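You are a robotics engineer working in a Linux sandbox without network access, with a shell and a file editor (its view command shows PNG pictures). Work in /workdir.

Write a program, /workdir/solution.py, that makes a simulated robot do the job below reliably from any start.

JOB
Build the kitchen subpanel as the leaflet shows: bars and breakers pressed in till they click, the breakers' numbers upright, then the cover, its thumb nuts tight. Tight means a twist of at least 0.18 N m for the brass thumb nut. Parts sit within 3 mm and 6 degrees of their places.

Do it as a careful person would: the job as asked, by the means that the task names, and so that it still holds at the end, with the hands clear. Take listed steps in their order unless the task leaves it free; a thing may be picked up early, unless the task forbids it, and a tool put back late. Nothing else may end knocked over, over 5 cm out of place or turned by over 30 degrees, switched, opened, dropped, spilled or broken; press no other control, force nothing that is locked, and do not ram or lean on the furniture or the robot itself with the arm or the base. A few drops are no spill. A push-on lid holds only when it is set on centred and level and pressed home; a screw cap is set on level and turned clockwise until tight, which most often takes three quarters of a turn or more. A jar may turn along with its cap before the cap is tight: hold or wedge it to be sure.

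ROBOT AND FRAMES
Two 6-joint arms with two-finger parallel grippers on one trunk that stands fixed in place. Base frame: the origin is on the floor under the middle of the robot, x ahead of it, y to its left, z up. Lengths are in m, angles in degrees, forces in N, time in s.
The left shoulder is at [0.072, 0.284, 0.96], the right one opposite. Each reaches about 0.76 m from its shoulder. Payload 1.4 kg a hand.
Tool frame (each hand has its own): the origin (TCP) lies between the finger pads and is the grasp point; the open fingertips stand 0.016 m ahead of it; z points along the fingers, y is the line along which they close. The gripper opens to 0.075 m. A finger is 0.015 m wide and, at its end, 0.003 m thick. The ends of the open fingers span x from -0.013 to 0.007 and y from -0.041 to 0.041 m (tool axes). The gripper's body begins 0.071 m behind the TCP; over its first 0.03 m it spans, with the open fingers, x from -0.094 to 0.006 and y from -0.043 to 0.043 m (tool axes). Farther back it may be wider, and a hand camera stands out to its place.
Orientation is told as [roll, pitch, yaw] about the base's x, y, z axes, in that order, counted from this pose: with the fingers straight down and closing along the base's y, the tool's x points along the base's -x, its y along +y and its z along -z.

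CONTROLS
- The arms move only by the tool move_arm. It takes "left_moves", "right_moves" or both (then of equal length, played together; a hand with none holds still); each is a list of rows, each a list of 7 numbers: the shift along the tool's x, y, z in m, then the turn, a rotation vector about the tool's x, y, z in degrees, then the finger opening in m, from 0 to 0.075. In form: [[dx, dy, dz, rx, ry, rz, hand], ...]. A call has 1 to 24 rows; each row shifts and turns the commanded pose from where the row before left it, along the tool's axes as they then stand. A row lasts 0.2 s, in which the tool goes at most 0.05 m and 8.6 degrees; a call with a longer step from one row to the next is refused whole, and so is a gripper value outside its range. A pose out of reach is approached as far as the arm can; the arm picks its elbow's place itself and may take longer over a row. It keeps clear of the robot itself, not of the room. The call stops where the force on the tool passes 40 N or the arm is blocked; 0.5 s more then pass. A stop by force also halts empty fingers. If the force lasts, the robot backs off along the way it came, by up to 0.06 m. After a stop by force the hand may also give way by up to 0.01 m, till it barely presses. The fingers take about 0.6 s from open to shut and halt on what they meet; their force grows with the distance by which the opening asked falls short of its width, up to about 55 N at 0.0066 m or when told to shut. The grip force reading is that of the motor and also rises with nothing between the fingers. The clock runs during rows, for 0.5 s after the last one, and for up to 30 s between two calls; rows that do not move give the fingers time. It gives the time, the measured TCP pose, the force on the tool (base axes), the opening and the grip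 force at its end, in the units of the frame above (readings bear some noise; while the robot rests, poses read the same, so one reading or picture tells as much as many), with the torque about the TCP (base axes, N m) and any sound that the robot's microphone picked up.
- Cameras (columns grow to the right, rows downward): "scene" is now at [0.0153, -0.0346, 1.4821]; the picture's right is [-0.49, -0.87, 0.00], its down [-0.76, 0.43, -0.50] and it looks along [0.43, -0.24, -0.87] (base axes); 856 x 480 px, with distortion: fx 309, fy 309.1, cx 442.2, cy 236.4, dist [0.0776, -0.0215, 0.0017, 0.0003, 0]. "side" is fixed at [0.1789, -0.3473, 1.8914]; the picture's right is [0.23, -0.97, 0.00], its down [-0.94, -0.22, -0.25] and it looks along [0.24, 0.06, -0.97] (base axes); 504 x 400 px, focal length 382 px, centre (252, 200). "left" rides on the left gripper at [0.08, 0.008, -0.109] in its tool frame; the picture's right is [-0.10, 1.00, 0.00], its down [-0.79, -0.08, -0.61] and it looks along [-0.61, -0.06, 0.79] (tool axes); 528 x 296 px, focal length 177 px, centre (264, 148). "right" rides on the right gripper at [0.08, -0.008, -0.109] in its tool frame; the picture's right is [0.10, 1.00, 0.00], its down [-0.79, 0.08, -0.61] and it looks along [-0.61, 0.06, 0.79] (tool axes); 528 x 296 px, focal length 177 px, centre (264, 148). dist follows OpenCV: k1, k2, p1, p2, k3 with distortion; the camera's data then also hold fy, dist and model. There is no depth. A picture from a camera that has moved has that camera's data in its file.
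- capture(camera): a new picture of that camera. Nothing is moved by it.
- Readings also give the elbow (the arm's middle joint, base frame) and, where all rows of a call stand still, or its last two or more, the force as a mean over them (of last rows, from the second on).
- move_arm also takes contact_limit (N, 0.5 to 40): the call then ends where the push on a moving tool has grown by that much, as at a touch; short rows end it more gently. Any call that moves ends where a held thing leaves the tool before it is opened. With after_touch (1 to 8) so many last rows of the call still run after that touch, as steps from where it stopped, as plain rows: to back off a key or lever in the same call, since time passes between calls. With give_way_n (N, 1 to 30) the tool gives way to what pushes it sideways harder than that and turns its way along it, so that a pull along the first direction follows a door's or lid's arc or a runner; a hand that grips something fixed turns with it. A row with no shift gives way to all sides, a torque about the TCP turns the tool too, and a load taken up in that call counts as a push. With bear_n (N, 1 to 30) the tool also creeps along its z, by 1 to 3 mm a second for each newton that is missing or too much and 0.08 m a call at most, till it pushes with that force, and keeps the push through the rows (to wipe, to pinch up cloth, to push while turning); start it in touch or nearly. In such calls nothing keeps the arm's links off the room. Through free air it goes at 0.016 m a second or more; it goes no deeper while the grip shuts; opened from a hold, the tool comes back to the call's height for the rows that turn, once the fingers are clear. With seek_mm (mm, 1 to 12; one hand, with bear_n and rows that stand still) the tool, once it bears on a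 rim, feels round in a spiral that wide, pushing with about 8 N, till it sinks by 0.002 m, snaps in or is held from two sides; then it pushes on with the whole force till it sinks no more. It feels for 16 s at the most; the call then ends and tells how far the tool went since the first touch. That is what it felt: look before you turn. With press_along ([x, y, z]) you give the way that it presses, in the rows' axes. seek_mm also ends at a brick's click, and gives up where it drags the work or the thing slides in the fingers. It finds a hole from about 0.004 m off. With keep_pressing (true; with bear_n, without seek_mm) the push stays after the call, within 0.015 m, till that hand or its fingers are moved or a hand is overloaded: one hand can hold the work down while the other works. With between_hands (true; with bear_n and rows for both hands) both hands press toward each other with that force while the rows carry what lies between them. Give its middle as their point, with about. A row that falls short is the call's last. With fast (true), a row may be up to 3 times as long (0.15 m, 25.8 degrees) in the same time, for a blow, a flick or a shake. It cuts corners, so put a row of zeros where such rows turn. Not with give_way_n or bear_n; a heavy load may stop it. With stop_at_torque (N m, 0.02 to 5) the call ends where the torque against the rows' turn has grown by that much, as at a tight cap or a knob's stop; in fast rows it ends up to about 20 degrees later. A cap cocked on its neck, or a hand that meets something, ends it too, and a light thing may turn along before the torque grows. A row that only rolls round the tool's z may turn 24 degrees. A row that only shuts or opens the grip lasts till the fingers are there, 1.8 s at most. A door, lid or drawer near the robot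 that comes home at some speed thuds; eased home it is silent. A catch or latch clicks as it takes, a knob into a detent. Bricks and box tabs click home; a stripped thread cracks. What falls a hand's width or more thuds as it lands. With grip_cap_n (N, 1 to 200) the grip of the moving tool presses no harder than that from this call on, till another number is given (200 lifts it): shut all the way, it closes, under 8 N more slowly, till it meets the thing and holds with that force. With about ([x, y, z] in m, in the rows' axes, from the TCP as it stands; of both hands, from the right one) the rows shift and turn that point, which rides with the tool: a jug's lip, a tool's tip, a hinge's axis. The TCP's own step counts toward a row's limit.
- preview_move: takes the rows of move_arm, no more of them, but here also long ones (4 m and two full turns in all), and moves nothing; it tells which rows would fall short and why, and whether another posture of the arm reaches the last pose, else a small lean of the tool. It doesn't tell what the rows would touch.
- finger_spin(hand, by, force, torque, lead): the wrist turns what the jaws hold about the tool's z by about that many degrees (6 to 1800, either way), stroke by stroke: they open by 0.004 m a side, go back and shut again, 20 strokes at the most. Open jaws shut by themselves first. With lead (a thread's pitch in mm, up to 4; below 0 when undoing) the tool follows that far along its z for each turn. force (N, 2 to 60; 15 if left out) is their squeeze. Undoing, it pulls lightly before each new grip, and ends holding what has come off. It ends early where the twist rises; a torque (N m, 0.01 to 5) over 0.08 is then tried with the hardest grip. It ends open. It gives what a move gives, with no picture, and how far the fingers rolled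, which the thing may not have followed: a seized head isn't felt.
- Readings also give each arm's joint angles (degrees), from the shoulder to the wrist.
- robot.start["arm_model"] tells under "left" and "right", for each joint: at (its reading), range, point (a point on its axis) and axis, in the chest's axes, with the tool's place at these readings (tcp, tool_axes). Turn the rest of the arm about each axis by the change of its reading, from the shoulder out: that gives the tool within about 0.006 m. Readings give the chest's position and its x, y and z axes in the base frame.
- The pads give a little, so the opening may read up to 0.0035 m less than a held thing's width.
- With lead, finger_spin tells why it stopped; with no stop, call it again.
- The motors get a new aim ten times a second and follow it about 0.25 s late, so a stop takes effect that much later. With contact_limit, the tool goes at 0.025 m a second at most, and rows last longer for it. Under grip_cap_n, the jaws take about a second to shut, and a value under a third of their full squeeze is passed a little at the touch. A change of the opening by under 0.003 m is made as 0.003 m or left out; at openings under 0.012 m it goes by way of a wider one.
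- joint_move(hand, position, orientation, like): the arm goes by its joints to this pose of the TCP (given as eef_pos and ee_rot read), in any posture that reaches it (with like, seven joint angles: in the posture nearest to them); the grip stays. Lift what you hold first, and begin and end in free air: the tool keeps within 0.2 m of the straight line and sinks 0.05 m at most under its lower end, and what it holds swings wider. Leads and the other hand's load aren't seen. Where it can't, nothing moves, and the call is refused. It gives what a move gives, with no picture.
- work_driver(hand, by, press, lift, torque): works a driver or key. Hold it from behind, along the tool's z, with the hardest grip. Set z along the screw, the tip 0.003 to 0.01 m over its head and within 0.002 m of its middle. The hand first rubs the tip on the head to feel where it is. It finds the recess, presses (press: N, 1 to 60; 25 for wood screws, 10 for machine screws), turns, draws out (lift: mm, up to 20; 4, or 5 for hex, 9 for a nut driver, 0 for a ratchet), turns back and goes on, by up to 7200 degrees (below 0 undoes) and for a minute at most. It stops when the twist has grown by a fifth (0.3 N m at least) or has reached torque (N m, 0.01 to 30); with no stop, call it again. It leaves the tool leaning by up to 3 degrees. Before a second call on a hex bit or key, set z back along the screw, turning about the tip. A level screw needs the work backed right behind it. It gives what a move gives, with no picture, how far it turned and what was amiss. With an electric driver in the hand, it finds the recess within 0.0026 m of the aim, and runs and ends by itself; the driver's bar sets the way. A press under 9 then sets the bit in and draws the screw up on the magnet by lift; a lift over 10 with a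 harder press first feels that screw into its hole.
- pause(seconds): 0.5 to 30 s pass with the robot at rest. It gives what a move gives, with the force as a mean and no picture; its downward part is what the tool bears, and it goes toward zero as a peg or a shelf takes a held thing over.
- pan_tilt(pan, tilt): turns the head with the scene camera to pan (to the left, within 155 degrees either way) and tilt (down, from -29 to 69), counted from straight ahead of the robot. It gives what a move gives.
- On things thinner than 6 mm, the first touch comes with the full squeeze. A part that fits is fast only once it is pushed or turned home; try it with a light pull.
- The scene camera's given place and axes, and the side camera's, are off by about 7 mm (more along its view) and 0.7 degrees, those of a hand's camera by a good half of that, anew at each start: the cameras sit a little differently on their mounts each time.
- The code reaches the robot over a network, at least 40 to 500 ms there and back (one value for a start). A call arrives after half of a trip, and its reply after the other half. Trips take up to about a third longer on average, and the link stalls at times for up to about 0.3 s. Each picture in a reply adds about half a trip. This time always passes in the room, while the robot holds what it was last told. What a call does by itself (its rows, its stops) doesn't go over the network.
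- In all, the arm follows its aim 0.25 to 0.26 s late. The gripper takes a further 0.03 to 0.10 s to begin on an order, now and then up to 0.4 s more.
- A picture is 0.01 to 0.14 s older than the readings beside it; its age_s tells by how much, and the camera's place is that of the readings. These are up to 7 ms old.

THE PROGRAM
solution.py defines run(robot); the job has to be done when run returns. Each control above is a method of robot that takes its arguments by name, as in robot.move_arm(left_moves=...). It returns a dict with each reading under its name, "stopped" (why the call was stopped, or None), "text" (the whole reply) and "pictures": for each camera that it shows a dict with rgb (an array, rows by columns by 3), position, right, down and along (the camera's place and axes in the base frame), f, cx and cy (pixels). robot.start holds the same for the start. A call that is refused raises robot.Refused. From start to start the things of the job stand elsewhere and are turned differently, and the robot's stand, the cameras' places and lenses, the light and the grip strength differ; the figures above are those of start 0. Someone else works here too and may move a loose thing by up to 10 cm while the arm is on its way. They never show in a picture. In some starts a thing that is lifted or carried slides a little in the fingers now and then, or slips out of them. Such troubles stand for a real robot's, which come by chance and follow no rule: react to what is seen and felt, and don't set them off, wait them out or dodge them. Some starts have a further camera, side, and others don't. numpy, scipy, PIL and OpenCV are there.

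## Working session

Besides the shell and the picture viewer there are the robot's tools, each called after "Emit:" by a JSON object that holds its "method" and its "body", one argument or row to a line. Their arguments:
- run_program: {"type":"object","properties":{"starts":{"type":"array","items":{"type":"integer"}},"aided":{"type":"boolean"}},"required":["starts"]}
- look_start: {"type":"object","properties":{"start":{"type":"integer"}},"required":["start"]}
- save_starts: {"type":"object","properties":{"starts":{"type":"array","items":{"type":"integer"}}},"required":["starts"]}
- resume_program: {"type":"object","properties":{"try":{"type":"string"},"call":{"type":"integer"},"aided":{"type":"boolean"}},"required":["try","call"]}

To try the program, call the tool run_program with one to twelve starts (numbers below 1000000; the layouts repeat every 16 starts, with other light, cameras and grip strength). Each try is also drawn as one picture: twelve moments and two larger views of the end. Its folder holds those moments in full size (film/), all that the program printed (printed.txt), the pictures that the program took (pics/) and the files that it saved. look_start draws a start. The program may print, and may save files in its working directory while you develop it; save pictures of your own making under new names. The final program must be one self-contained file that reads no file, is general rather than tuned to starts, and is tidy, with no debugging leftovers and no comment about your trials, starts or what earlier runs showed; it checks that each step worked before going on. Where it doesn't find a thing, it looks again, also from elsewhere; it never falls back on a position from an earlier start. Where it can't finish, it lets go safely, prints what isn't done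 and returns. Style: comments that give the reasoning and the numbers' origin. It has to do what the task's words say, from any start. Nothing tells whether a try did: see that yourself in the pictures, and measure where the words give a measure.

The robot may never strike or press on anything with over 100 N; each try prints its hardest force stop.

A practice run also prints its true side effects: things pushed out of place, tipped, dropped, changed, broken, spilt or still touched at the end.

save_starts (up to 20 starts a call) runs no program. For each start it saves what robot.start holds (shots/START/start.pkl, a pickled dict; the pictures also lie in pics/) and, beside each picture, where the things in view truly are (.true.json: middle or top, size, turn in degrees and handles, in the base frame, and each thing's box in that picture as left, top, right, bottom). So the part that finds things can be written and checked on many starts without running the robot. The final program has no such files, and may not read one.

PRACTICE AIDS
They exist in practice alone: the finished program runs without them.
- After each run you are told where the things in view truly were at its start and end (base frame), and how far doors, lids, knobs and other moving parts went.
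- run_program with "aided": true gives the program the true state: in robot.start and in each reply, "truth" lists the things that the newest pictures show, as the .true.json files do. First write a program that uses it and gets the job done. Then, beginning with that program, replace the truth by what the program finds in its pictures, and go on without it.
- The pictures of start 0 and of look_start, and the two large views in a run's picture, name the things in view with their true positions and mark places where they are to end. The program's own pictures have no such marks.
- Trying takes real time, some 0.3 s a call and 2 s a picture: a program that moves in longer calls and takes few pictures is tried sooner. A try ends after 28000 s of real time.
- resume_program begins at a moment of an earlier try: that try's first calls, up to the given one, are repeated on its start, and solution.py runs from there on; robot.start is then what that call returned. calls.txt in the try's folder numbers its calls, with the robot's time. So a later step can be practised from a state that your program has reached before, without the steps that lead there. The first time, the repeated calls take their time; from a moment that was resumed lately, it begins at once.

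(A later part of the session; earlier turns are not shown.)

```bash
cd /workdir; cat src/search.py src/devlog.py src/tap.py; cat sol_main.py; cat build.py
```

```text
from cell import *

BENCH_TOP = [block("bench", (1000 * BENCH_FRONT, 215), (-660, 600), (-1, 0))]
# The cartons are masked with 15 mm to spare: a yellow one's edge would pass for brass.
CLUTTER = FURNISHINGS + [(FURNISHINGS[-1][0] - 0.015, FURNISHINGS[-1][1] + 0.015)]
FAR = 9.0


def head_picture(cell, pan):
    for arm in cell.arms:
        cell.park(arm)
    cell.robot.pan_tilt(pan=float(pan), tilt=52)
    cam = Camera(cell.robot, "scene")
    for arm in cell.arms:
        joints = chain(arm.hand, arm.joints())
        links = np.concatenate([np.linspace(a[:3, 3], b[:3, 3], 5) for a, b in zip(joints, joints[1:])])
        cover_up(cam.hidden, cam, [([block("body", 60, 60, 60)], pose(p)) for p in links])
    return cam


def find_box(cell):
    """Finds the box by its copper and its edges. Its pose as the head camera gives it anchors all that follows."""
    look, rng = Look(BOX, "copper"), np.random.default_rng(0)
    for pan in (-5, -30, 20, -15, 10):
        cam = head_picture(cell, pan)
        P = cam.on_plane(np.stack(np.meshgrid(np.arange(cam.w), np.arange(cam.h)), -1), BENCH)
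        cam.free = FAR * (1 - cam.hidden) * (np.abs(P[..., 0] - 0.58) < 0.33) * (np.abs(P[..., 1]) < 0.75)
        # Wherever the robot stands, the strip 0.4 to 0.64 m ahead of it is mostly bare bench.
        weigh_colours(cam, bench_colour(cam.image[(np.abs(P[..., 0] - 0.52) < 0.12) & (np.abs(P[..., 1]) < 0.9)]))
        seeds = look.seeds([cam], [np.eye(4)], 12000, rng)
        seeds = seeds[seeds[:, 0, 0] > 0.85]
        if len(seeds):
            rough = look.climb([cam], seeds, rng)[0][0]
            root = diagonal(np.zeros((6, 0)), np.diag([0.008, 0.008, 0.004, 0.003, 0.003, 0.04]))
            fit = max((Fit(cam, [(BOX, pose(shift) @ rough)], [0], [0], root, BENCH)
                       for shift in ((0, 0, 0), (0, 0.012, 0), (0, -0.012, 0), (-0.008, 0, 0))), key=lambda f: f.share[0])
            if fit.share[0] > 0.45:
                T = fit.things[0][1]
                cell.box = pose((*T[:2, 3], BENCH), rot(2, logm(T[:3, :3])[2]))
                cam.T = cell.box @ inv(T) @ cam.T
                return cam
    return None


def head_view(cell, turn):
    """A picture from the head, turned by so many degrees from the box, with the camera's pose corrected by the box."""
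    cam = head_picture(cell, np.degrees(np.arctan2(cell.box[1, 3], cell.box[0, 3])) + turn)
    shapes, things = cell.scene()
    Fit(cam, shapes, [k for k, t in enumerate(things) if t is None or t.home], [], loose(0.005, 0.5), BENCH)
    return cam


def hand_view(cell, arm, target, eye):
    """A picture from a hand; target and eye are in the box's frame."""
    joints = cell.viewpoint(arm, apply(cell.box, target), apply(cell.box, eye))
    if joints is None:
        return []
    cell.travel(arm, joints)
    cam = arm.picture()
    cell.locate(arm, cam)
    return [cam]


def claim(cell, cam, *without):
    """Frees those pixels of a picture for the search that show bench top, or parts other than those known."""
    first = cam.bench is None
    if first:
        cam.bench = cover_up(np.zeros_like(cam.hidden), cam, [(BENCH_TOP, cell.box)]) * (1 - cam.hidden)
        cam.bench *= 1 - cover_up(np.zeros_like(cam.hidden), cam, [(CLUTTER + [block("steel", 103, 153, (0, RIM))], cell.box)])
    known = [([(lo - 0.002, hi + 0.002) for lo, hi, *_ in t.kind.blocks], t.T) for t in cell.things if t.T is not None and t not in without and t is not cell.held]
    cam.free, cam.explained = FAR * cam.bench * (1 - cover_up(np.zeros_like(cam.hidden), cam, known)), np.zeros_like(cam.hidden)
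    if first:
        # A picture with little bench in it goes by the last one of its camera that had enough.
        if np.count_nonzero(cam.free) > 6000:
            cell.bench_colours[cam.name] = bench_colour(cam.image[cam.free > 0])
        weigh_colours(cam, cell.bench_colours.get(cam.name, COLOURS[0, 0]))


def explain(cam, shapes, v, u):
    """For these pixels: the depth of the scene of known things, and the odds of the paint that it has there."""
    depth, paint, up, _ = cast(cam.T[:3, 3], cam.rays(np.c_[u, v]), shapes, BENCH)
    # Bench in deep shade looks like a side of it.
    return depth, np.maximum(cam.odds[v, u, 2 * paint + (up < 0.5)], np.where(paint == 0, cam.odds[v, u, 1], -100)) / 100


def claim_all(cell, cam, thing):
    """Frees for the search also what lies in or on the box and the known things."""
    claim(cell, cam, thing)
    shapes = [s for s, t in zip(*cell.scene()) if t is not thing]
    empty = np.zeros_like(cam.hidden)
    mask = cover_up(empty.copy(), cam, [(BENCH_TOP, cell.box)]) * (1 - cover_up(empty, cam, [(CLUTTER, cell.box)])) * (1 - cam.hidden)
    for v, u in np.array_split(np.array(np.nonzero(mask)), 24, 1):
        depth, odds = explain(cam, shapes, v, u)
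        cam.free[v, u], cam.explained[v, u] = depth + 0.002, np.maximum(odds, 0)
    # The known things' outlines are uncertain by a pixel.
    cam.explained = cv2.dilate(cam.explained, np.ones((2, 2)))


def detect(cell, cams, thing, near=None, within=0.15, askew=False):
    """The best-supported poses for a thing, the best first: resting on the bench, or with askew tilted and up to 8 cm higher."""
    look, rests, rng = look_of(thing.name), thing.kind.rests, np.random.default_rng(0)
    for cam in cams:
        (claim_all if askew else claim)(cell, cam, thing)
    if askew:
        tilts = Rotation.from_rotvec(rng.normal(size=(3000, 3)) * rng.uniform(0, 0.5, (3000, 1))).as_matrix()
        rests = pose(rng.uniform(0, 0.08, (3000, 1)) * (0, 0, 1), tilts) @ rng.choice(rests, 3000)
    seeds = look.seeds(cams, rests, 15000 if askew else 3000, rng)
    if near is not None:
        seeds = seeds[np.linalg.norm(apply(seeds, look.middle[None])[:, 0] - near, axis=1) < within]
    # No thing stands inside another: its core, 8 mm in from each face, has to be clear of them all.
    core = look.middle + np.maximum(thing.kind.size / 2 - 0.008, 0) * (np.indices((3, 3, 3)).reshape(3, -1).T - 1)
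    seeds = seeds[clearance(apply(seeds, core), np.zeros(len(core)), cell.solids(thing)[1:]) > -0.008 * askew]
    if near is None:
        for name, middle in cell.phantoms:
            seeds = seeds[(name != thing.name) | (np.linalg.norm(apply(seeds, look.middle[None])[:, 0] - middle, axis=1) > 0.025)]
    if not len(seeds):
        return []
    poses, scores, agreements = look.climb(cams, seeds, rng)
    for keep in (24, 6) if askew else ():
        seeds = np.concatenate([poses, seeds])
        poses, scores, agreements = look.climb(cams, seeds, rng, keep, (0, 0, 0))
    return list(poses[(agreements > (0.1 if askew else 0.2)) & (scores > 0.6 * scores[0])])


def weigh_poses(cell, arm, cam, thing, poses):
    """Draws the scene pixel by pixel with the thing at each pose.

    Returns per pose: by how much it beats the scene without the thing, per pixel of it, and the number of those pixels."""
    mask = cover_up(np.zeros_like(cam.hidden), cam, [([(thing.shape.low, thing.shape.high)], T) for T in poses]) * (1 - cam.hidden)
    step = int(mask.sum() / 4000) + 1
    v, u = np.argwhere(mask)[::step].T
    behind, without = explain(cam, [s for s, t in zip(*cell.scene(cam, arm)) if t is not thing], v, u)
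    rows = []
    for T in poses:
        dist, paint, up, which = cast(cam.T[:3, 3], cam.rays(np.c_[u, v]), [(thing.shape, T)], BENCH)
        front = (which == 0) & (dist < behind)
        rows.append((step * (cam.odds[v, u, 2 * paint + (up < 0.5)] / 100 - without)[front].sum(), step * front.sum()))
    return np.array(rows, float).T


def judge(cell, arm, cam, thing, poses, shift=0.004, turn=4):
    """Fits a thing's edges to a picture from each of the poses.

    Returns the fitted poses, their merits, and whether the picture bears each out by both colours and edges."""
    old, found, shares = thing.T, [], np.zeros(len(poses))
    for k, thing.T in enumerate(poses):
        shares[k] = cell.refit(arm, cam, thing, shift, turn, 0 if thing.resting else turn + 1).share.max()
        found.append(thing.T)
    thing.T = old
    gains, areas = weigh_poses(cell, arm, cam, thing, found)
    cell.last_judge = gains / (areas + 1), areas, shares  #dev
    return np.array(found), gains / (areas.max() + 1) + shares, (areas > 150) & (shares > 0.3) & (gains / (areas + 1) + 2 * shares > 1.1)


def lookalikes(thing, poses, cam):
    """The poses and those that colours hardly tell from them: a breaker with its ends swapped, a lying bar rolled over."""
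    kind, eye, found = thing.kind, cam.T[:3, 3], list(poses)
    for T in poses:
        if "breaker" in thing.name:
            found.append(T @ pose(R=rot(2, np.pi)))
        elif "bar" in thing.name and kind.resting(T) and kind.rest(T) < 3:
            # Each shows its upper face at the same place in the picture.
            ray = apply(T, kind.middle) * (1, 1, 2) - (0, 0, BENCH) - eye
            for rest in kind.rests[:3]:
                top = eye + ray * (BENCH + 2 * apply(rest, kind.middle)[2] - eye[2]) / ray[2]
                found.append(pose((*top[:2], BENCH), rot(2, np.arctan2(-T[0, 1], T[1, 1]))) @ rest)
    found, distinct = np.array(found), []
    middles = apply(found, kind.middle[None])[:, 0]
    for k, T in enumerate(found):
        if not (kind.alike(found[distinct], T) & (np.linalg.norm(middles[distinct] - middles[k], axis=1) < 0.004)).any():
            distinct.append(k)
    return found[distinct]


def decide(thing, poses, merits):
    """The number of the best pose. One view may not show which way a thing lies, so what earlier ones showed counts too."""
    merits = merits + (0 if thing.T is None else thing.lead * thing.kind.alike(poses, thing.T))
    best = merits.argmax()
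    thing.lead = min(merits[best] - merits[~thing.kind.alike(poses, poses[best])].max(initial=-9), 0.1 if thing.T is None else 0.25)
    return best


def examine(cell, arm, cam, thing, reach=0.02):
    """Sets a thing's pose by a close picture, seeking it within this reach. Returns whether it is there."""
    claim(cell, cam, thing)
    poses = lookalikes(thing, [thing.T] + detect(cell, [cam], thing, thing.middle, reach)[:4], cam)
    poses, merits, borne = judge(cell, arm, cam, thing, poses)
    k = decide(thing, poses, merits)
    note("examine", thing.name, *[fmt(v, 2) for v in cell.last_judge[::2]], fmt(cell.last_judge[1][k], 0), k, borne[k], fmt(six(inv(thing.T) @ poses[k]), 0), "lead %.2f" % thing.lead)  #dev
    show(cell, cam, [poses[k]], thing)  #dev
    thing.T = poses[k] if borne[k] else thing.T
    return borne[k]


def confirm(cell, cams, thing, poses):
    """The best of the poses at the first place where one of the three pictures that show most of it bears that out; or None."""
    while poses:
        middles = apply(np.array(poses), thing.kind.middle[None])[:, 0]
        near = np.linalg.norm(middles - middles[0], axis=1) < 0.03
        shown = np.array([look_of(thing.name).score([cam], poses[0][None])[1][0] for cam in cams])
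        rivals = lookalikes(thing, np.array(poses)[near], cams[shown.argmax()])
        verdicts = [judge(cell, None, cams[k], thing, rivals) for k in np.argsort(-shown)[:3] if shown[k]]
        best = decide(thing, rivals, sum((merits for _, merits, _ in verdicts), np.zeros(len(rivals))))
        for found, _, borne in verdicts:
            if borne[best]:
                return found[best]
        poses = list(np.array(poses)[~near])
    return None


def refit_held(cell, arm, cam):
    """Finds the held thing's pose in the fingers. Returns the share of its edges that were found.

    Between flat pads it stays within a millimetre or two of where it was gripped, unless its weight has drawn it down."""
    thing, rng, tool = cell.held, np.random.default_rng(0), cam.T @ inv(arm.mount)
    shapes, things = cell.scene(cam, arm)
    k, gripped = things.index(thing), tool @ inv(cell.anchor)
    claim(cell, cam)
    cam.free = FAR * (1 - cam.hidden)
    downs = np.linspace(cell.down, -tool[2, :3], 9) * (1, 0, 1)
    downs /= np.linalg.norm(downs, axis=1, keepdims=True)
    shifts = (rot(1, rng.normal(size=1500) * 0.1) @ rng.choice(downs, 1500)[..., None])[..., 0] * rng.uniform(0.005, 0.035, (1500, 1))
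    slides = tool @ pose(PAD + shifts, rot(1, rng.normal(size=1500) * 0.05)) @ pose(-PAD) @ inv(cell.anchor)
    # A bar's screws repeat every 10 mm, so it may have been gripped that far from where it seemed to be.
    firm = [gripped @ pose((0, y, 0)) for y in (0, 0.01, -0.01)[:3 if "bar" in thing.name and abs(cell.anchor[1, 1]) < 0.5 else 1]]
    starts = firm + [tool @ inv(cell.grasp)] * cell.slid + list(foremost(slides, look_of(thing.name).score([cam], slides)[0], 3, 0.006))
    poses, shares, doubts = [], [], []
    for n, T in enumerate(starts):
        grasp, shapes[k] = inv(T) @ tool, (thing.shape, T)
        # Blur makes a thing look nearer or farther, so along the line of sight a picture hardly outweighs the pose at the grip.
        ray = (cam.T[:3, 3] - apply(T, thing.kind.middle)) @ T[:3, :3]
        slide = 0.0016 * (np.eye(3) - 0.5 * np.outer(ray, ray) / (ray @ ray)) if n < len(firm) else 0.003 * np.eye(3)
        turn = grasp[:3, :3] * rad([0.7, 3, 0.7])
        root = np.block([[slide @ grasp[:3, :3] * (1, 0.25, 1), np.cross(apply(grasp, PAD), turn.T).T], [np.zeros((3, 3)), turn]])
        fit = Fit(cam, shapes, [k], [k], diagonal(np.zeros((6, 0)), root), BENCH)
        moved = inv(tool) @ fit.things[k][1] @ cell.anchor
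        shift = (apply(moved, PAD) - PAD) * (1, 0, 1)
        along = (downs @ shift).max()
        doubt = 2 * logm(moved[:3, :3])[1] ** 2
        if n < len(firm):
            doubt += 0.08 * bool(n) + 0.02 * (np.linalg.solve(root, fit.x[6:])[:3] ** 2).sum()
        else:
            doubt += 0.15 if along > 0.003 and np.sqrt(shift @ shift - along ** 2 + 1e-12) < 0.002 + 0.2 * along else np.inf
        poses.append(fit.things[k][1]), shares.append(fit.share[k]), doubts.append(doubt)
    gains, areas = weigh_poses(cell, arm, cam, thing, poses)
    best = (gains / (areas.max() + 1) + shares - doubts).argmax()
    cell.last_held = (gains / (areas.max() + 1), np.array(shares), np.array(doubts), [inv(tool) @ T for T in poses], best)  #dev
    cell.grasp, cell.slid = inv(poses[best]) @ tool, int(best >= len(firm))
    if not cell.slid:
        cell.anchor = inv(firm[best]) @ tool
    return shares[best]


def survey_views(cell):
    """Pictures of the whole bench, in sets, each from other places than the one before."""
    left, right = cell.arms
    for shift in (0, 0.06, -0.05):
        cams = [head_view(cell, -18 + 250 * shift)]
        for arm, spots in ((left, ((0.14, 0.05), (-0.17, 0))), (right, ((0.14, -0.1), (0.08, -0.33), (-0.12, -0.42), (-0.16, -0.2)))):
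            for x, y in spots:
                cams += hand_view(cell, arm, (x, y + shift, 0), (x - 0.03, y + 2 * shift, 0.26))
        yield cams


def find_missing(cell, cams, guess=False):
    """Looks in the pictures for each thing whose pose isn't known. One that has strayed may also lie askew or in the box.

    With guess, the likeliest pose will do where the pictures bear none out."""
    for thing in cell.things:
        if thing.T is None:
            poses = detect(cell, cams, thing)[:4]
            T = confirm(cell, cams, thing, poses)
            if T is None and thing.strayed:
                askew = detect(cell, cams, thing, askew=True)[:4]
                T, poses = confirm(cell, cams, thing, askew), poses + askew
            if thing.strayed or T is None: note("find", thing.name, T is not None, len(poses), fmt(six(inv(cell.box) @ (poses[0] if T is None else T)), 0) if poses else "")  #dev
            thing.T = poses[0] if T is None and guess and poses else T
            for cam in cams[-1:] if thing.strayed and thing.T is not None else (): show(cell, cam, [thing.T], thing)  #dev
    return all(thing.T is not None for thing in cell.things)


def survey(cell, cams=()):
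    """Looks over the bench till all things are found."""
    cams = list(cams)
    for k, more in enumerate(survey_views(cell)):
        cams = cams[-12:] + more
        if find_missing(cell, cams, k > 0):
            break


def look_again(cell, arm, thing, centre):
    """Finds a thing that is not where it was: first from above that place, then over the whole bench."""
    thing.T, thing.strayed, cams, (x, y, _) = None, True, [], apply(inv(cell.box), centre)
    for dx, dy in ((-0.03, 0), (-0.08, 0.1), (-0.08, -0.1)):
        cams += hand_view(cell, arm, (x, y, 0), (x + dx, y + dy, 0.27))
    find_missing(cell, cams)
    if thing.T is None:
        survey(cell, cams)
"""Development only: notes and marked-up pictures."""
from colours import *
import os,time,resource
class D: robot=None;n=0;f=None
def six(T): return np.r_[T[:3,3]*1e3,np.degrees(logm(T[:3,:3]))]
def fmt(v,n=1): return '['+' '.join('%.*f'%(n,x) for x in np.ravel(v))+']'
def mmd(v): return fmt(np.asarray(v)*[1e3,1e3,1e3,57.3,57.3,57.3])
def note(*a,loud=False):
    s='%d t%.0f '%(D.robot.n,D.robot.last['t']) if D.robot else ''
    s+=' '.join(map(str,a))
    if D.robot is None or loud: print(s,flush=True)
    if D.robot:
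        D.f=D.f or open('notes.txt','w');D.f.write(s+'\n');D.f.flush()
def truly(C,thing,T):
    """truth minus belief (mm), box-relative, for the nearest true thing of that kind in the last picture"""
    tr=getattr(D.robot,'truth',None) if D.robot else None
    if not tr: return ''
    bx=TRUEBOX(C);m=apply(bx@inv(C.box)@T,thing.kind.middle)
    c=[np.array(t['centre'])-m for t in tr if thing.name.split()[0] in t['name'] and 'centre' in t]
    return 'T'+fmt(min(c,key=np.linalg.norm)*1e3) if c else ''
def TRUEBOX(C): return pose((*(C.box[:2,3]/.05).round()*.05,.73))
def show(cell,cam,poses=(),thing=None,arm=None):
    if D.robot is None: return
    shapes=[(BOX,cell.box)]+[(t.shape,t.T) for t in cell.things if t.T is not None and t is not thing]+[(thing.shape,T) for T in poses]
    e=Edges(cam,shapes,range(len(shapes)),BENCH)
    im=cv2.resize(cam.rgb[:240,:,::-1] if cam.name!='scene' else cam.rgb[...,::-1],None,fx=2,fy=2,interpolation=cv2.INTER_CUBIC);im=(255*(im/255.)**.7).astype('uint8')
    for u,w in zip(e.uv,e.which): cv2.circle(im,tuple(((u+.5)*16-4).round().astype(int)),5,(255,0,255) if w>=len(shapes)-len(poses) else (0,255,0),-1,cv2.LINE_AA,3)
    cv2.putText(im,str(D.robot.n),(5,im.shape[0]-8),0,.7,(0,255,255),2)
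    os.makedirs('m',exist_ok=True);cv2.imwrite('m/%d.jpg'%D.robot.n,im)
def save(C,name):
    import pickle
    r=C.robot;C.robot=None
    for a in C.arms: a.robot=None
    os.makedirs('c',exist_ok=True);pickle.dump(C,open('c/%d.cell'%r.n,'wb'));note('saved',name,'cpu %.0f rss %d'%(time.process_time(),resource.getrusage(0).ru_maxrss/1024))
    C.robot=r
    for a in C.arms: a.robot=r
def snap(C,tag):
    import pickle
    r=C.robot
    if D.robot is None: return
    C.robot=None
    for a in C.arms: a.robot=None
    with open('snap.pk','ab') as f: pickle.dump((r.n,tag,pickle.dumps(C)),f)
    C.robot=r
    for a in C.arms: a.robot=r
def restore(robot,run,n):
    import pickle
    C=pickle.load(open('/workdir/runs/%s/c/%d.cell'%(run,n),'rb'));C.robot=robot;robot.n=n
    for a in C.arms: a.robot=robot;a.wound=np.zeros(6)
    for t in C.things: t.__dict__.setdefault('lead',0.);t.__dict__.setdefault('pulled',0);t.__dict__.setdefault('strayed',False)
    C.__dict__.setdefault('arm',C.arms[0]);C.__dict__.setdefault('origin',None);C.__dict__.setdefault('slid',False)
    return C
def restof(k,T): return 'USSEEX'[int(np.argmax(k.rests[:,2,:3]@T[2,:3]))]
def desc(t,steps):
    k=t.kind;o=restof(k,t.T)+fmt(t.middle[:2]*1e3,0)
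    for a,g,A,B in steps:
        lean=lambda T:np.degrees(np.arccos(-(T@k.tools[g])[2,2]))
        o+='-%s%s%.0f/%.0f-%s'%(a.hand[0],'xyz'[np.abs(k.tools[g][:3,1]).argmax()],lean(A),lean(B),restof(k,B))
    return o
"""Development only: records calls and pictures."""
import pickle,zlib,time
import numpy as np
class Tap:
    def __init__(s,r):
        s.r=r;s.start=r.start;s.Refused=r.Refused;s.last=r.start;s.f=open('log.pk','wb');s.tag='';s.truth=None;s.n=0;s.t0=time.time();s.limit=1e9;s.slim={k:v for k,v in r.start.items() if k not in('pictures','truth')}
    def note(s,**kw):
        pickle.dump(dict(kw,n=s.n),s.f);s.f.flush()
    def __getattr__(s,name):
        def call(**kw):
            if time.time()-s.t0>s.limit: raise TimeoutError('wall limit')
            r=getattr(s.r,name)(**kw);s.n+=1
            if name=='capture':
                s.truth=r.get('truth')
                s.note(call=name,cam=kw['camera'],tag=s.tag,pic=r['pictures'][kw['camera']],truth=r.get('truth'),last=s.slim)
            else:
                s.slim={k:v for k,v in r.items() if k not in('pictures','truth')};s.last=r
                s.note(call=name,tag=s.tag,kw=kw,r=s.slim)
            return r
        return call
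import sys,os,pickle,traceback
os.environ['OPENBLAS_NUM_THREADS']='1'
sys.path[:0]=['/workdir/src','/workdir']
from work import *
from tap import Tap
import json
def run(robot):
    cv2.setNumThreads(1)
    cfg=json.load(open('/workdir/cfg.json'))
    D.robot=robot=Tap(robot);robot.limit=cfg.get('minutes',999)*60
    try:
        if robot.start['t']>0: C=restore(robot,*cfg['resume'])
        else:
            C=Cell(robot);begin(C)
            note('missing',[t.name for t in C.things if t.T is None])
        bad=0
        for k in cfg['seats']:
            name,S=LEAFLET[k]
            if any(t.home and np.linalg.norm((t.T-C.box@S)[:3,3])<.005 for t in C.things): continue
            if k==12 and bad: break
            if not install(C,name,C.box@S):
                note(k,name,'FAILED',loud=True);bad+=1
                if C.held: stand_down(C)
                if bad>=cfg.get('stop',1) or k==12: break
        stand_down(C);note('end',bad,loud=True)
    except Exception: note(traceback.format_exc()[-600:],loud=True)
    save(C,'end')
"""Builds the single-file solution from src/."""
import re,sys
ORDER='kin cam shapes edges hand parts arm room grips colours cell search plan work'.split()
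out=[open('src/head.txt').read().rstrip()]
for m in ORDER:
    L=[l for l in open(f'src/{m}.py').read().split('\n') if not l.endswith('#dev') and not re.match(r'from (%s) import \*'%'|'.join(ORDER),l)]
    out.append('\n'.join(L).strip('\n'))
s=out[0]+'\n'+'\n\n\n'.join(out[1:])+'\n'
open(sys.argv[1] if len(sys.argv)>1 else 'solution.py','w').write(s);compile(s,'s','exec');print(len(s.split('\n')),'lines')
```

```bash
cd /workdir; cat src/grips.py src/parts.py src/hand.py; ls tries 2>/dev/null | tail -5; ls | head -100; df -h /workdir | tail -1
```

```text
from room import *

# The place on a pad that grips: the middle of its last 10 mm.
PAD = np.array([-0.001, 0, 0.011])
FINGERS = GRIPPER[(GRIPPER[:, 4] != 0) & (GRIPPER[:, 2] > 0)]


def grips(axis, width, bites, risk=0.0, fitting=False, step=10):
    """Grasps that close along one of a part's axes with the pads at the bites (mm), from all round that axis.

    Each is (tool pose in the part's frame, width, risk, whether the part may be fitted with it).
    For fitting, a bite's height is that of the fingers' lowest point, since that is what must clear the neighbours."""
    y, first = np.eye(3)[axis], -np.eye(3)[0 if axis == 2 else 2]
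    turns = [np.c_[np.cross(s * y, z), s * y, z] for z in rot(axis, rad(np.arange(0, 360, step))) @ first for s in (1, -1)]
    tools = [pose(np.array(bite) / 1000 - R @ PAD, R) for bite in bites for R in turns]
    if fitting:
        tools = [up(T, -(((FINGERS[:, :3] - PAD) @ T[2, :3]) - FINGERS[:, 3]).min()) for T in tools if T[2, 2] < -0.45]
    return [(T, width / 1000, risk, fitting) for T in tools]


class Kind:
    """A kind of part: its shape, the ways it rests on the bench, and the ways to hold it."""

    def __init__(self, blocks, rests, grasps, alike=1, step=0.002):
        self.shape = Shape(blocks, step)
        self.blocks = [b for b in blocks if np.prod(b[1] - b[0]) > 5e-7]  # for collisions: without labels and screws
        low, high = np.min([b[0] for b in self.blocks], 0), np.max([b[1] for b in self.blocks], 0)
        self.middle, self.size = (low + high) / 2, high - low
        self.rests = np.array([pose((0, 0, np.abs(R[2]) @ self.size / 2) - R @ self.middle, R) for R, _ in rests])
        self.fees = np.array([fee for _, fee in rests])
        self.turns = pose((0, 0, 0), rot(2, np.arange(alike) * 2 * np.pi / alike))
        tools, widths, risks, final = (np.array(v) for v in zip(*grasps))
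        # With the jaws 2.5 mm off the part's faces, all else of the part has to be 2 mm from the gripper.
        keep = hand_gap(tools, widths + 0.005, [(self.blocks, np.eye(4))]) > 0.002
        clear = np.array([self.above_bench(T, tools, widths) for T in self.rests])
        keep &= clear.any(0)
        self.tools, self.widths, self.risks, self.final, self.clear = tools[keep], widths[keep], risks[keep], final[keep], clear[:, keep]
        self.centre = np.average([(lo + hi) / 2 for lo, hi, *_ in self.blocks], 0, [np.prod(hi - lo) for lo, hi, *_ in self.blocks])

    def rest(self, T):
        """The number of the way to rest that a pose (or each of several) comes nearest to."""
        return (T[..., 2, :3] @ self.rests[:, 2, :3].T).argmax(-1)

    def resting(self, T):
        """Whether it lies flat on the bench at this pose."""
        return np.abs((T - up(self.rests[self.rest(T)], BENCH))[2] / (1, 1, 1, 0.04)).max() < 0.03

    def alike(self, poses, T):
        """Which of the poses face the same way as T, to 50 degrees."""
        return np.einsum("nij,kij->nk", poses[:, :3, :3], (T @ self.turns)[:, :3, :3]).max(1) > 1 + 2 * np.cos(rad(50))

    def footprint(self, rest):
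        """Points, in the part's frame, that cover what it stands over when it rests so, 8 mm above the bench."""
        P = apply(self.rests[rest], np.concatenate([lattice(lo, hi, 0.018) for lo, hi, *_ in self.blocks]))
        return apply(inv(self.rests[rest]), np.unique((P * (1, 1, 0) + (0, 0, 0.008)).round(3), axis=0))

    @staticmethod
    def above_bench(T, tools, widths):
        """Which grasps of a part resting at T point downward and keep the gripper off the bench."""
        tools = T @ tools
        return ((apply(tools, hand_balls(widths)[..., :3])[..., 2] - GRIPPER[:, 3]).min(1) > 0.0015) & (tools[:, 2, 2] < -0.2)


# Ways to rest, each with the planner's fee for putting a part down so (infinite: it is only found so).
UPRIGHT = [(np.eye(3), 0.0)]
ON_SIDE = [(rot(0, rad(a)), 0.0) for a in (90, -90)]


def breaker(paint, poles):
    width, sides = poles * PITCH - 0.8, (0,) if poles == 1 else (-13, 0, 13)
    # Fitted by the number's half of the nose, shallow enough that the neighbours stop the fingers only 10 mm short.
    grasps = grips(1, width, [(7, 0, 51.5)], 0, True) + grips(1, width, [(x, 0, 32) for x in (-25, 25)], 0.2, step=15)
    grasps += grips(0, 40, [(0, y, 55) for y in sides], 0.1)
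    grasps += grips(2, 45, [(x, y, 22.5) for x in (-31, 31) for y in sides], 0.2)
    return Kind(breaker_blocks(paint, poles), UPRIGHT + ON_SIDE + [(rot(1, rad(a)), 0.2) for a in (90, -90)], grasps)


def bar(paint, screw, half):
    grasps = [g for y in (0, 0.45, -0.45) + (0.8, -0.8) * (half > 36) for g in grips(0, 14, [(0, y * half, 12)], abs(y), True)]
    grasps += grips(0, 14, [(0, s * half / 2, 12) for s in (-1, 1)], 0.1)
    grasps += grips(2, 24, [(x, s * 0.6 * half, 12) for x in (-2.5, 2.5) for s in (-1, 0, 1)], 0.1)
    if half < 36:
        grasps += grips(1, 2 * half, [(x, 0, 14) for x in (-2.5, 2.5)], 0.8)
    rests = UPRIGHT + [(rot(1, rad(a)), 0.0) for a in (90, -90)] + [(rot(0, rad(a)), 0.5) for a in (90, -90)]
    return Kind(bar_blocks(paint, screw, half), rests, grasps, 2)


KINDS = {"ground bar": bar("brass", "green", 50), "neutral bar": bar("tin", "tin", 35), "green breaker": breaker("green", 2),
         **{paint + " breaker": breaker(paint, 1) for paint in ("red", "blue", "white")},
         "cover": Kind(cover_blocks(), UPRIGHT, grips(0, 11, [(x, 0, 5) for x in (-40, 40)], 0, True, 5), step=0.004),
         "thumb nut": Kind(nut_blocks(), UPRIGHT, grips(1, 26, [(0, 0, 3.5)], 0, True, 5), 24, 0.0015)}
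from hand import *

# The box, measured in close pictures (mm). Its frame: middle of its foot, x away from the robot, y to the left.
PITCH, TRAY_FLOOR, POCKET_FLOOR, RIM, STUD_TIP = 25.4, 14, 24, 62, 78
STUDS = [(x, y) for x in (82, -82) for y in (132, -132)]
POCKETS = [(68, 0, 50), (-68, 58, 35), (-68, -58, 35)]  # middle, and half the length of its bar


def box_blocks():
    blocks = frame("steel", 100, 150, (0, RIM), 3)
    blocks += [block("floor", 97, 147, (0, 3)), block("black", 43, 131.6, (3, TRAY_FLOOR))]
    blocks += frame("black", 43, 131.6, (TRAY_FLOOR, 17.5), 4.4) + frame("black", 43, 131.6, (17.5, 20.3), 0.6)
    for x, y in STUDS:
        sx, sy = np.sign(x), np.sign(y)
        blocks += [block("steel", (67 * sx, 97 * sx), (117 * sy, 147 * sy), (RIM - 2, RIM)), disc("tin", x, y, 2.8, (RIM, STUD_TIP))]
    for x, y, half in POCKETS:
        xs, ys = (x - 10.8, x + 10.8), (y - half - 4, y + half + 4)
        blocks += [block("black", xs, ys, (3, POCKET_FLOOR))]
        blocks += frame("black", xs, ys, (POCKET_FLOOR, 24.6), 3.3) + frame("black", xs, ys, (24.6, 27.5), 0.6)
    blocks += [block("copper", (3.8, 24.2), 125.4, (TRAY_FLOOR, TRAY_FLOOR + 0.3))]
    return blocks + [block("copper", 22.5, (y - 0.8, y + 0.8), (TRAY_FLOOR, 26.7)) for y in (np.arange(10) - 4.5) * PITCH]


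BOX = Shape(box_blocks(), 0.004)
NOSE = 61  # the height of a breaker's coloured top


def breaker_blocks(paint, poles):
    """A breaker in its own frame: middle of its foot, x from the toggle towards the number."""
    half, toggle = poles * PITCH / 2 - 0.4, 5.3 + (poles - 1) * PITCH / 2
    return [block("body", 38, half, (0, 45)), block(paint, 20, half, (45, NOSE)), block("black", (-12.8, -5.6), toggle, (NOSE, 69))] + [
        disc("brass", -29, (k - (poles - 1) / 2) * PITCH, 3.5, (45, 45.5)) for k in range(poles)]


def bar_blocks(paint, screw, half):
    """A bar along y, with a screw on top and a hole across every 10 mm."""
    ys = np.arange(10 - half, half, 10)
    return [block("black", 7, half, (0, 7.8)), block(paint, 7, half, (7.8, 24))] + [disc(screw, 0, y, 3.4, (24, 26)) for y in ys] + [
        block("hole", 7.1, (y - 2.1, y + 2.1), (13.7, 17.9), 0) for y in ys]


def cover_blocks():
    blocks = [block("steel", (22.3 * s, 100 * s), 150, (0, 2)) for s in (-1, 1)]
    blocks += [block("steel", 22.3, (128.7 * s, 150 * s), (0, 2)) for s in (-1, 1)]
    blocks += [block("body", (34.5 * s, 45.5 * s), 24.5, (2, 19.5)) for s in (-1, 1)]
    blocks += [block("yellow", (58, 88), 55, (2, 2.1)), block("white", (-88, -58), 55, (2, 2.1))]
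    return blocks + [disc("bench", x, y, 3.8, (2, 2.1)) for x, y in STUDS]


def nut_blocks():
    return [disc("nut", 0, 0, 8, (0, 3.6)), disc("nut", 0, 0, 13, (3.6, 15)), disc("hole", 0, 0, 3.3, (15, 15.1))]
from edges import *

# A finger from tip to root: z, its x span and its thickness (tool axes, m), measured in pictures of the gripper.
FINGER = np.array([(16, -6, 5.5, 2.6), (5, -15.5, 6, 4.4), (-10, -29, 6, 7.8), (-25, -42, 6, 12.8), (-45, -62, 6, 22),
                   (-58, -80, 6, 29), (-72, -94, 6, 29)]) / 1000
# A finger's outline as its own camera sees it: up the inner edge, over the tip, down the outer edge (x, y from the pad, z).
OUTLINE = np.array([(-42.2, 1.8, -25), (-28.7, 0.8, -10), (-15.4, 0, 5), (-5.8, 0, 15), (4.4, 0.2, 16), (5.5, 2.5, 15.5),
                    (5.6, 4.3, 6), (4.6, 7.3, -8), (5.8, 12.6, -25)]) / 1000
EYE = np.array([0.08, 0, -0.109])  # about where a hand's camera sits


def mount(hand):
    """The hand camera's nominal pose in the tool frame."""
    s = 1 if hand == "right" else -1
    u, _, v = np.linalg.svd([[0.0975 * s, -0.787, -0.6093], [0.9952, 0.077 * s, 0.0597 * s], [0, -0.612, 0.7908]])
    return pose(EYE - (0, 0.008 * s, 0), u @ v)


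def hide_gripper(cam, to_tool, width):
    """Marks the pixels that the gripper covers in its own camera's picture."""
    mask, back = np.zeros((cam.h, cam.w), np.uint8), inv(to_tool)
    solids = [[(x, y, z) for x in (-0.094, 0.006) for y in (-0.045, 0.045) for z in (-0.068, -0.1)],
              [(x, y, z) for x in (-0.094, 0.006) for y in (-width / 2 - 0.029, 0.047 - width / 2) for z in (-0.058, -0.072)]]
    for side in (-1, 1):
        rings = [[(x, side * (width / 2 + y), z) for x in (x0, x1) for y in (0, thick)] for z, x0, x1, thick in FINGER]
        solids += [a + b for a, b in zip(rings, rings[1:])]
    for corners in solids:
        cv2.fillConvexPoly(mask, cv2.convexHull(cam.pixels(apply(back, corners)).round().astype(np.int32)), 1)
    mask[235:] = 1
    cam.hidden = cv2.dilate(mask, np.ones((5, 5), np.uint8)).astype(np.float32)


def true_mount(hand, cams, width):
    """The camera's true pose in the tool frame. The fingers are what stays put and dark over its pictures."""
    grey = np.sort([cam.rgb.mean(2, dtype=np.float32) for cam in cams], 0)[len(cams) // 2:].mean(0)
    along = np.array([np.linspace(a, b, 11) for a, b in zip(OUTLINE, OUTLINE[1:])]) + (0, width / 2, 0)
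    P, ahead = along[:, 1::2].reshape(-1, 3), along[:, 2::2].reshape(-1, 3)
    P, tangent = np.r_[P, P * (1, -1, 1)], np.r_[ahead - P, (P - ahead) * (1, -1, 1)] * 0.01
    nominal, x, spread = mount(hand), np.zeros(6), np.array([0.004] * 3 + [0.003] * 3)

    def pixels(points, x):
        return cams[0].pixels(apply(inv(nominal @ twist(x)), points))

    normal = (pixels(P + tangent, x) - pixels(P, x))[:, ::-1] * (1, -1)
    normal /= np.linalg.norm(normal, axis=1, keepdims=True)
    # First the best of all shifts up to 13 mm, on a blurred picture; then least squares on the sharp one.
    shifts = np.stack(np.meshgrid(*[np.arange(-9, 10) * 0.0015] * 3), -1).reshape(-1, 1, 3)
    uv, soft = cams[0].pixels(apply(inv(nominal), P) - shifts), cv2.GaussianBlur(np.log(grey + 20), (0, 0), 1.2)
    x[:3] = shifts[np.tanh(3 * (sample(soft, uv + 1.5 * normal) - sample(soft, uv - 1.5 * normal))).sum(1).argmax(), 0]
    for reach in (3, 2, 2, 2):
        uv, s = pixels(P, x), np.arange(-reach, reach + 0.1, 0.25)
        at = uv[:, None] + s[:, None] * normal[:, None]
        rise = sample(grey, at + 0.7 * normal[:, None]) - sample(grey, at - 0.7 * normal[:, None])
        top = np.maximum(rise - 0.5 * rise.max(1, keepdims=True), 0)
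        miss = (top * s).sum(1) / (top.sum(1) + 1e-9)
        w = np.clip(rise.max(1) / 20, 0, 1) ** 2 / (0.5 ** 2 + miss ** 2)
        J = np.array([((pixels(P, x + 1e-5 * e) - uv) * normal).sum(1) / 1e-5 for e in np.eye(6)]).T
        x += np.linalg.solve(J.T @ (J * w[:, None]) + np.diag(spread ** -2), J.T @ (w * miss) - x / spread ** 2)
    return nominal @ twist(x)
__pycache__
ba0.py
boxfits.pkl
boxfits2.pkl
boxfits3.pkl
brkviews.pkl
build.py
cfg.json
cl.py
data
dev.py
ed.py
ev.py
exs.py
fin.py
fitbox.py
fitbrk.py
h1.npy
h2.npy
heard.py
heldset.py
mkclose.py
mkdata.py
mkheld.py
mkheld2.py
mkheld3.py
mkheld4.py
mkw.py
mm.py
mont.py
mounts.pkl
mx.py
nn.py
nuts.py
o1
o2
pics
pl.py
prs.py
prstat.py
q1.py
q2.py
q3.py
runs
shots
slips.py
sol_drag.py
sol_main.py
sol_nut.py
sol_nut2.py
sol_press.py
sol_t.py
solution.py
src
src_v1
src_v2
src_v3
src_v4
src_v5
src_v6
src_v7
src_v8
src_v9
st.py
start0
t1.py
t2.py
t3.py
t_kin.py
tdet.py
tdet8.py
tex.py
tfar.py
theld.py
theld4.py
tin.py
top.py
tplan.py
tpress.py
tr.py
tri.pkl
tw.py
tw2.py
up.py
v
vdet.py
zoom.py
/dev/vda        252G  6.6G   75G   9% /
```

```bash
cd /workdir; ls runs | tail -14; cat ed.py; cat nn.py; cat cl.py; cat q3.py; cat mx.py; cat src/kin.py | sed -n 1,116p
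```

```text
040_start30
040_start31
041_start32
041_start33
041_start34
041_start36
041_start37
041_start38
041_start39
041_start42
041_start43
041_start44
041_start45
041_start47
def sub(f,a,b,n=1):
    f='/workdir/src/%s.py'%f;s=open(f).read();assert s.count(a)>=1,(f,a);open(f,'w').write(s.replace(a,b) if n==0 else s.replace(a,b,n))
def cut(f,a,b,new):
    f='/workdir/src/%s.py'%f;s=open(f).read();i=s.index(a);j=s.index(b,i) if b else len(s);open(f,'w').write(s[:i]+new+s[j:])
import sys,re,glob
# nn.py run a b [regex to drop]
run=sorted(glob.glob('runs/%s*'%sys.argv[1]))[0];a,b=int(sys.argv[2]),int(sys.argv[3]);drop=sys.argv[4] if len(sys.argv)>4 else 'saved|examine|close|align'
L=[l.rstrip() for l in open(run+'/notes.txt')]
for i,l in enumerate(L):
    w=l.split()
    if not w or not w[0].isdigit() or not a<=int(w[0])<=b or re.search(drop,l): continue
    if w[2]=='press' and i+1<len(L) and ' press ' in L[i+1]: continue
    l=re.sub(r'the arm stopped: stopped in row \d+|; the commanded pose.*| breaker|the arm was | on something outside','',l)
    print(re.sub(r' t\d+','',l,count=1)[:150])
import sys,glob,pickle
import numpy as np
def ents(run):
    f=open(glob.glob('runs/%s*/log.pk'%run)[0],'rb')
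    while True:
        try: yield pickle.load(f)
        except EOFError: return
if __name__=='__main__':
  run,a,b=sys.argv[1],int(sys.argv[2]),int(sys.argv[3])
  for e in ents(run):
    if a<=e['n']<=b:
        if e['call']=='move_arm':
            h='left' if 'left_moves' in e['kw'] else 'right';r=e['r'];M=np.array(e['kw'][h+'_moves'])
            print(e['n'],h[0],len(M),{k:v for k,v in e['kw'].items() if 'moves' not in k} or '',(np.array(r[h+'_eef_pos'])*1e3).round().astype(int).tolist(),np.round(r[h+'_ee_rot']).astype(int).tolist(),'w%.1f/%.0f g%.0f'%(r[h+'_gripper_width']*1e3,M[-1,6]*1e3,r[h+'_gripper_force']),'F',np.round(r[h+'_ft_force']).astype(int).tolist(),r.get('heard') or '',(r['stopped'] or '')[11:70])
        else: print(e['n'],e['call'],e.get('cam',''))
    if e['n']>b: break
import sys
from cl import *
# q3.py run name x y a b : truth of the named thing nearest (x,y) mm at captures a..b
run,name,x,y,a,b=sys.argv[1:3]+list(map(float,sys.argv[3:7]));prev=None
for e in ents(run):
    if a<=e['n']<=b and e.get('truth'):
        c=[t for t in e['truth'] if name in t['name'] and 'centre' in t]
        if c:
            t=min(c,key=lambda t:np.hypot(t['centre'][0]*1e3-x,t['centre'][1]*1e3-y));s='%s yaw %.0f tilt %s z %s'%([round(v*1e3) for v in t['centre']],t['yaw'],t['tilt'],[round(v*1e3) for v in t['foot_top_z']])
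            if s!=prev: print(e['n'],s)
            prev=s
    if e['n']>b: break
import sys,cv2,glob
from mont import mont
# mx.py cols scale RUN:n ... (nearest picture at or before n)
s=float(sys.argv[2]);ims=[]
for a in sys.argv[3:]:
    r,n=a.split(':');run=sorted(glob.glob('runs/%s*'%r))[0]
    n=max(k for k in (int(f.split('/')[-1][:-4]) for f in glob.glob(run+'/m/*.jpg')) if k<=int(n))
    ims.append(cv2.resize(cv2.imread('%s/m/%d.jpg'%(run,n)),(int(1056*s),int(480*s)),interpolation=cv2.INTER_AREA))
cv2.imwrite('v/a.png',mont(ims,int(sys.argv[1])))
import contextlib
import functools

import numpy as np
import cv2
import scipy.linalg
from scipy.spatial.transform import Rotation

rad = np.radians


def rot(axis, angle):
    """Rotation matrix (or a stack of them) about axis 0, 1 or 2."""
    angle = np.asarray(angle, float)
    R = np.zeros(angle.shape + (3, 3))
    i, j = (axis + 1) % 3, (axis + 2) % 3
    R[..., axis, axis] = 1
    R[..., i, i] = R[..., j, j] = np.cos(angle)
    R[..., j, i] = np.sin(angle)
    R[..., i, j] = -np.sin(angle)
    return R


def pose(p=(0, 0, 0), R=None):
    p = np.asarray(p, float)
    R = np.eye(3) if R is None else np.asarray(R, float)
    T = np.zeros(np.broadcast_shapes(p.shape[:-1], R.shape[:-2]) + (4, 4))
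    T[..., :3, :3], T[..., :3, 3], T[..., 3, 3] = R, p, 1
    return T


def inv(T):
    Rt = np.swapaxes(T[..., :3, :3], -1, -2)
    return pose(-(Rt @ T[..., :3, 3:])[..., 0], Rt)


def apply(T, P):
    return np.asarray(P) @ np.swapaxes(T[..., :3, :3], -1, -2) + (T[:3, 3] if T.ndim == 2 else T[..., None, :3, 3])


def expm(v):
    return cv2.Rodrigues(np.asarray(v, float))[0]


def logm(R):
    return Rotation.from_matrix(R).as_rotvec()


def twist(v):
    return pose(v[:3], expm(v[3:6]))


DOWN = np.diag([-1.0, 1.0, -1.0])
BASE = {"left": np.array([0.06, 0.3, 0.96]), "right": np.array([0.06, -0.3, 0.96])}
SHOULDER, UPPER, FORE, WRIST, HAND, CRANK = 0.02, 0.264, (0.245, 0.06), 0.074, 0.1663, 0.044
AXES = (2, 1, 1, 1, 0, 2)
LOW = rad([-148, -88, -88, -178, -88, -118])
HIGH = rad([148, 118, 85, -2, 88, 118])


def chain(hand, a):
    """Frames of the six joints and of the tool."""
    a = np.asarray(a, float)
    T, out = np.eye(4), []
    for k, p in enumerate([BASE[hand], (SHOULDER, 0, 0), (0, 0, UPPER), (FORE[0], 0, FORE[1]), (0, 0, -WRIST), (0, 0, 0)]):
        T = T @ pose(p, rot(AXES[k], a[..., k]))
        out.append(T)
    return out + [T @ pose((-CRANK, 0, -HAND), DOWN)]


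def forward(hand, a):
    return chain(hand, a)[-1]


def jacobian(hand, a, point=(0, 0, 0)):
    """The shift of a point (tool frame) and the turn, in the base's axes, per radian of each joint."""
    frames = chain(hand, a)
    tip = (frames[-1][..., :3, :3] @ np.asarray(point, float)[..., None])[..., 0] + frames[-1][..., :3, 3]
    return np.stack([np.concatenate([np.cross(F[..., :3, k], tip - F[..., :3, 3]), F[..., :3, k]], -1) for F, k in zip(frames, AXES)], -1)


def offset(A, B, point=(0, 0, 0)):
    """The shift of a point and the turn, in the base's axes, from pose A to pose B."""
    return np.r_[apply(B, point) - apply(A, point), logm(B[:3, :3] @ A[:3, :3].T)]


def inverse(hand, T):
    """Joint angles for tool poses, and the reach left over in m (below 0: out of reach)."""
    R = T[..., :3, :3] @ DOWN
    W = T[..., :3, 3] + R @ np.array([CRANK, 0, HAND]) - BASE[hand]
    a1 = np.arctan2(W[..., 1], W[..., 0])
    M = rot(2, -a1) @ R
    a5 = -np.arcsin(np.clip(M[..., 1, 2], -1, 1))
    phi = np.arctan2(M[..., 0, 2], M[..., 2, 2])
    a6 = np.arctan2(M[..., 1, 0], M[..., 1, 1])
    r = np.hypot(W[..., 0], W[..., 1]) - SHOULDER + WRIST * np.sin(phi)
    z = W[..., 2] + WRIST * np.cos(phi)
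    fore, d = np.hypot(*FORE), np.hypot(r, z)
    bend = np.arccos(np.clip((d * d - UPPER ** 2 - fore ** 2) / (2 * UPPER * fore), -1, 1))
    a2 = np.arctan2(r, z) - np.arctan2(fore * np.sin(bend), UPPER + fore * np.cos(bend))
    a3 = bend - np.arctan2(*FORE)
    return np.stack([a1, a2, a3, phi - a2 - a3, a5, a6], -1), UPPER + fore - d


def tool_pose(reply, hand):
    R = Rotation.from_euler("xyz", reply[hand + "_ee_rot"], degrees=True).as_matrix() @ DOWN
    return pose(reply[hand + "_eef_pos"], R)


def reading(reply, hand):
    """The joint angles in a reply. Angles come rounded to 0.1 degree and the place to 0.1 mm, so all are weighed together."""
    q, s = reply[hand + "_joint angles"], 1 if hand == "right" else -1
    q = rad([s * q[0], q[1], q[3] - 90, q[4] - 90, -s * (q[5] - 90), -s * q[6]])
    weights = np.repeat([rad(0.1) / 0.0001, 1], 3)
    J = jacobian(hand, q) * weights[:, None]
    return q + np.linalg.solve(J.T @ J + np.eye(6), J.T @ (offset(forward(hand, q), tool_pose(reply, hand)) * weights))
```

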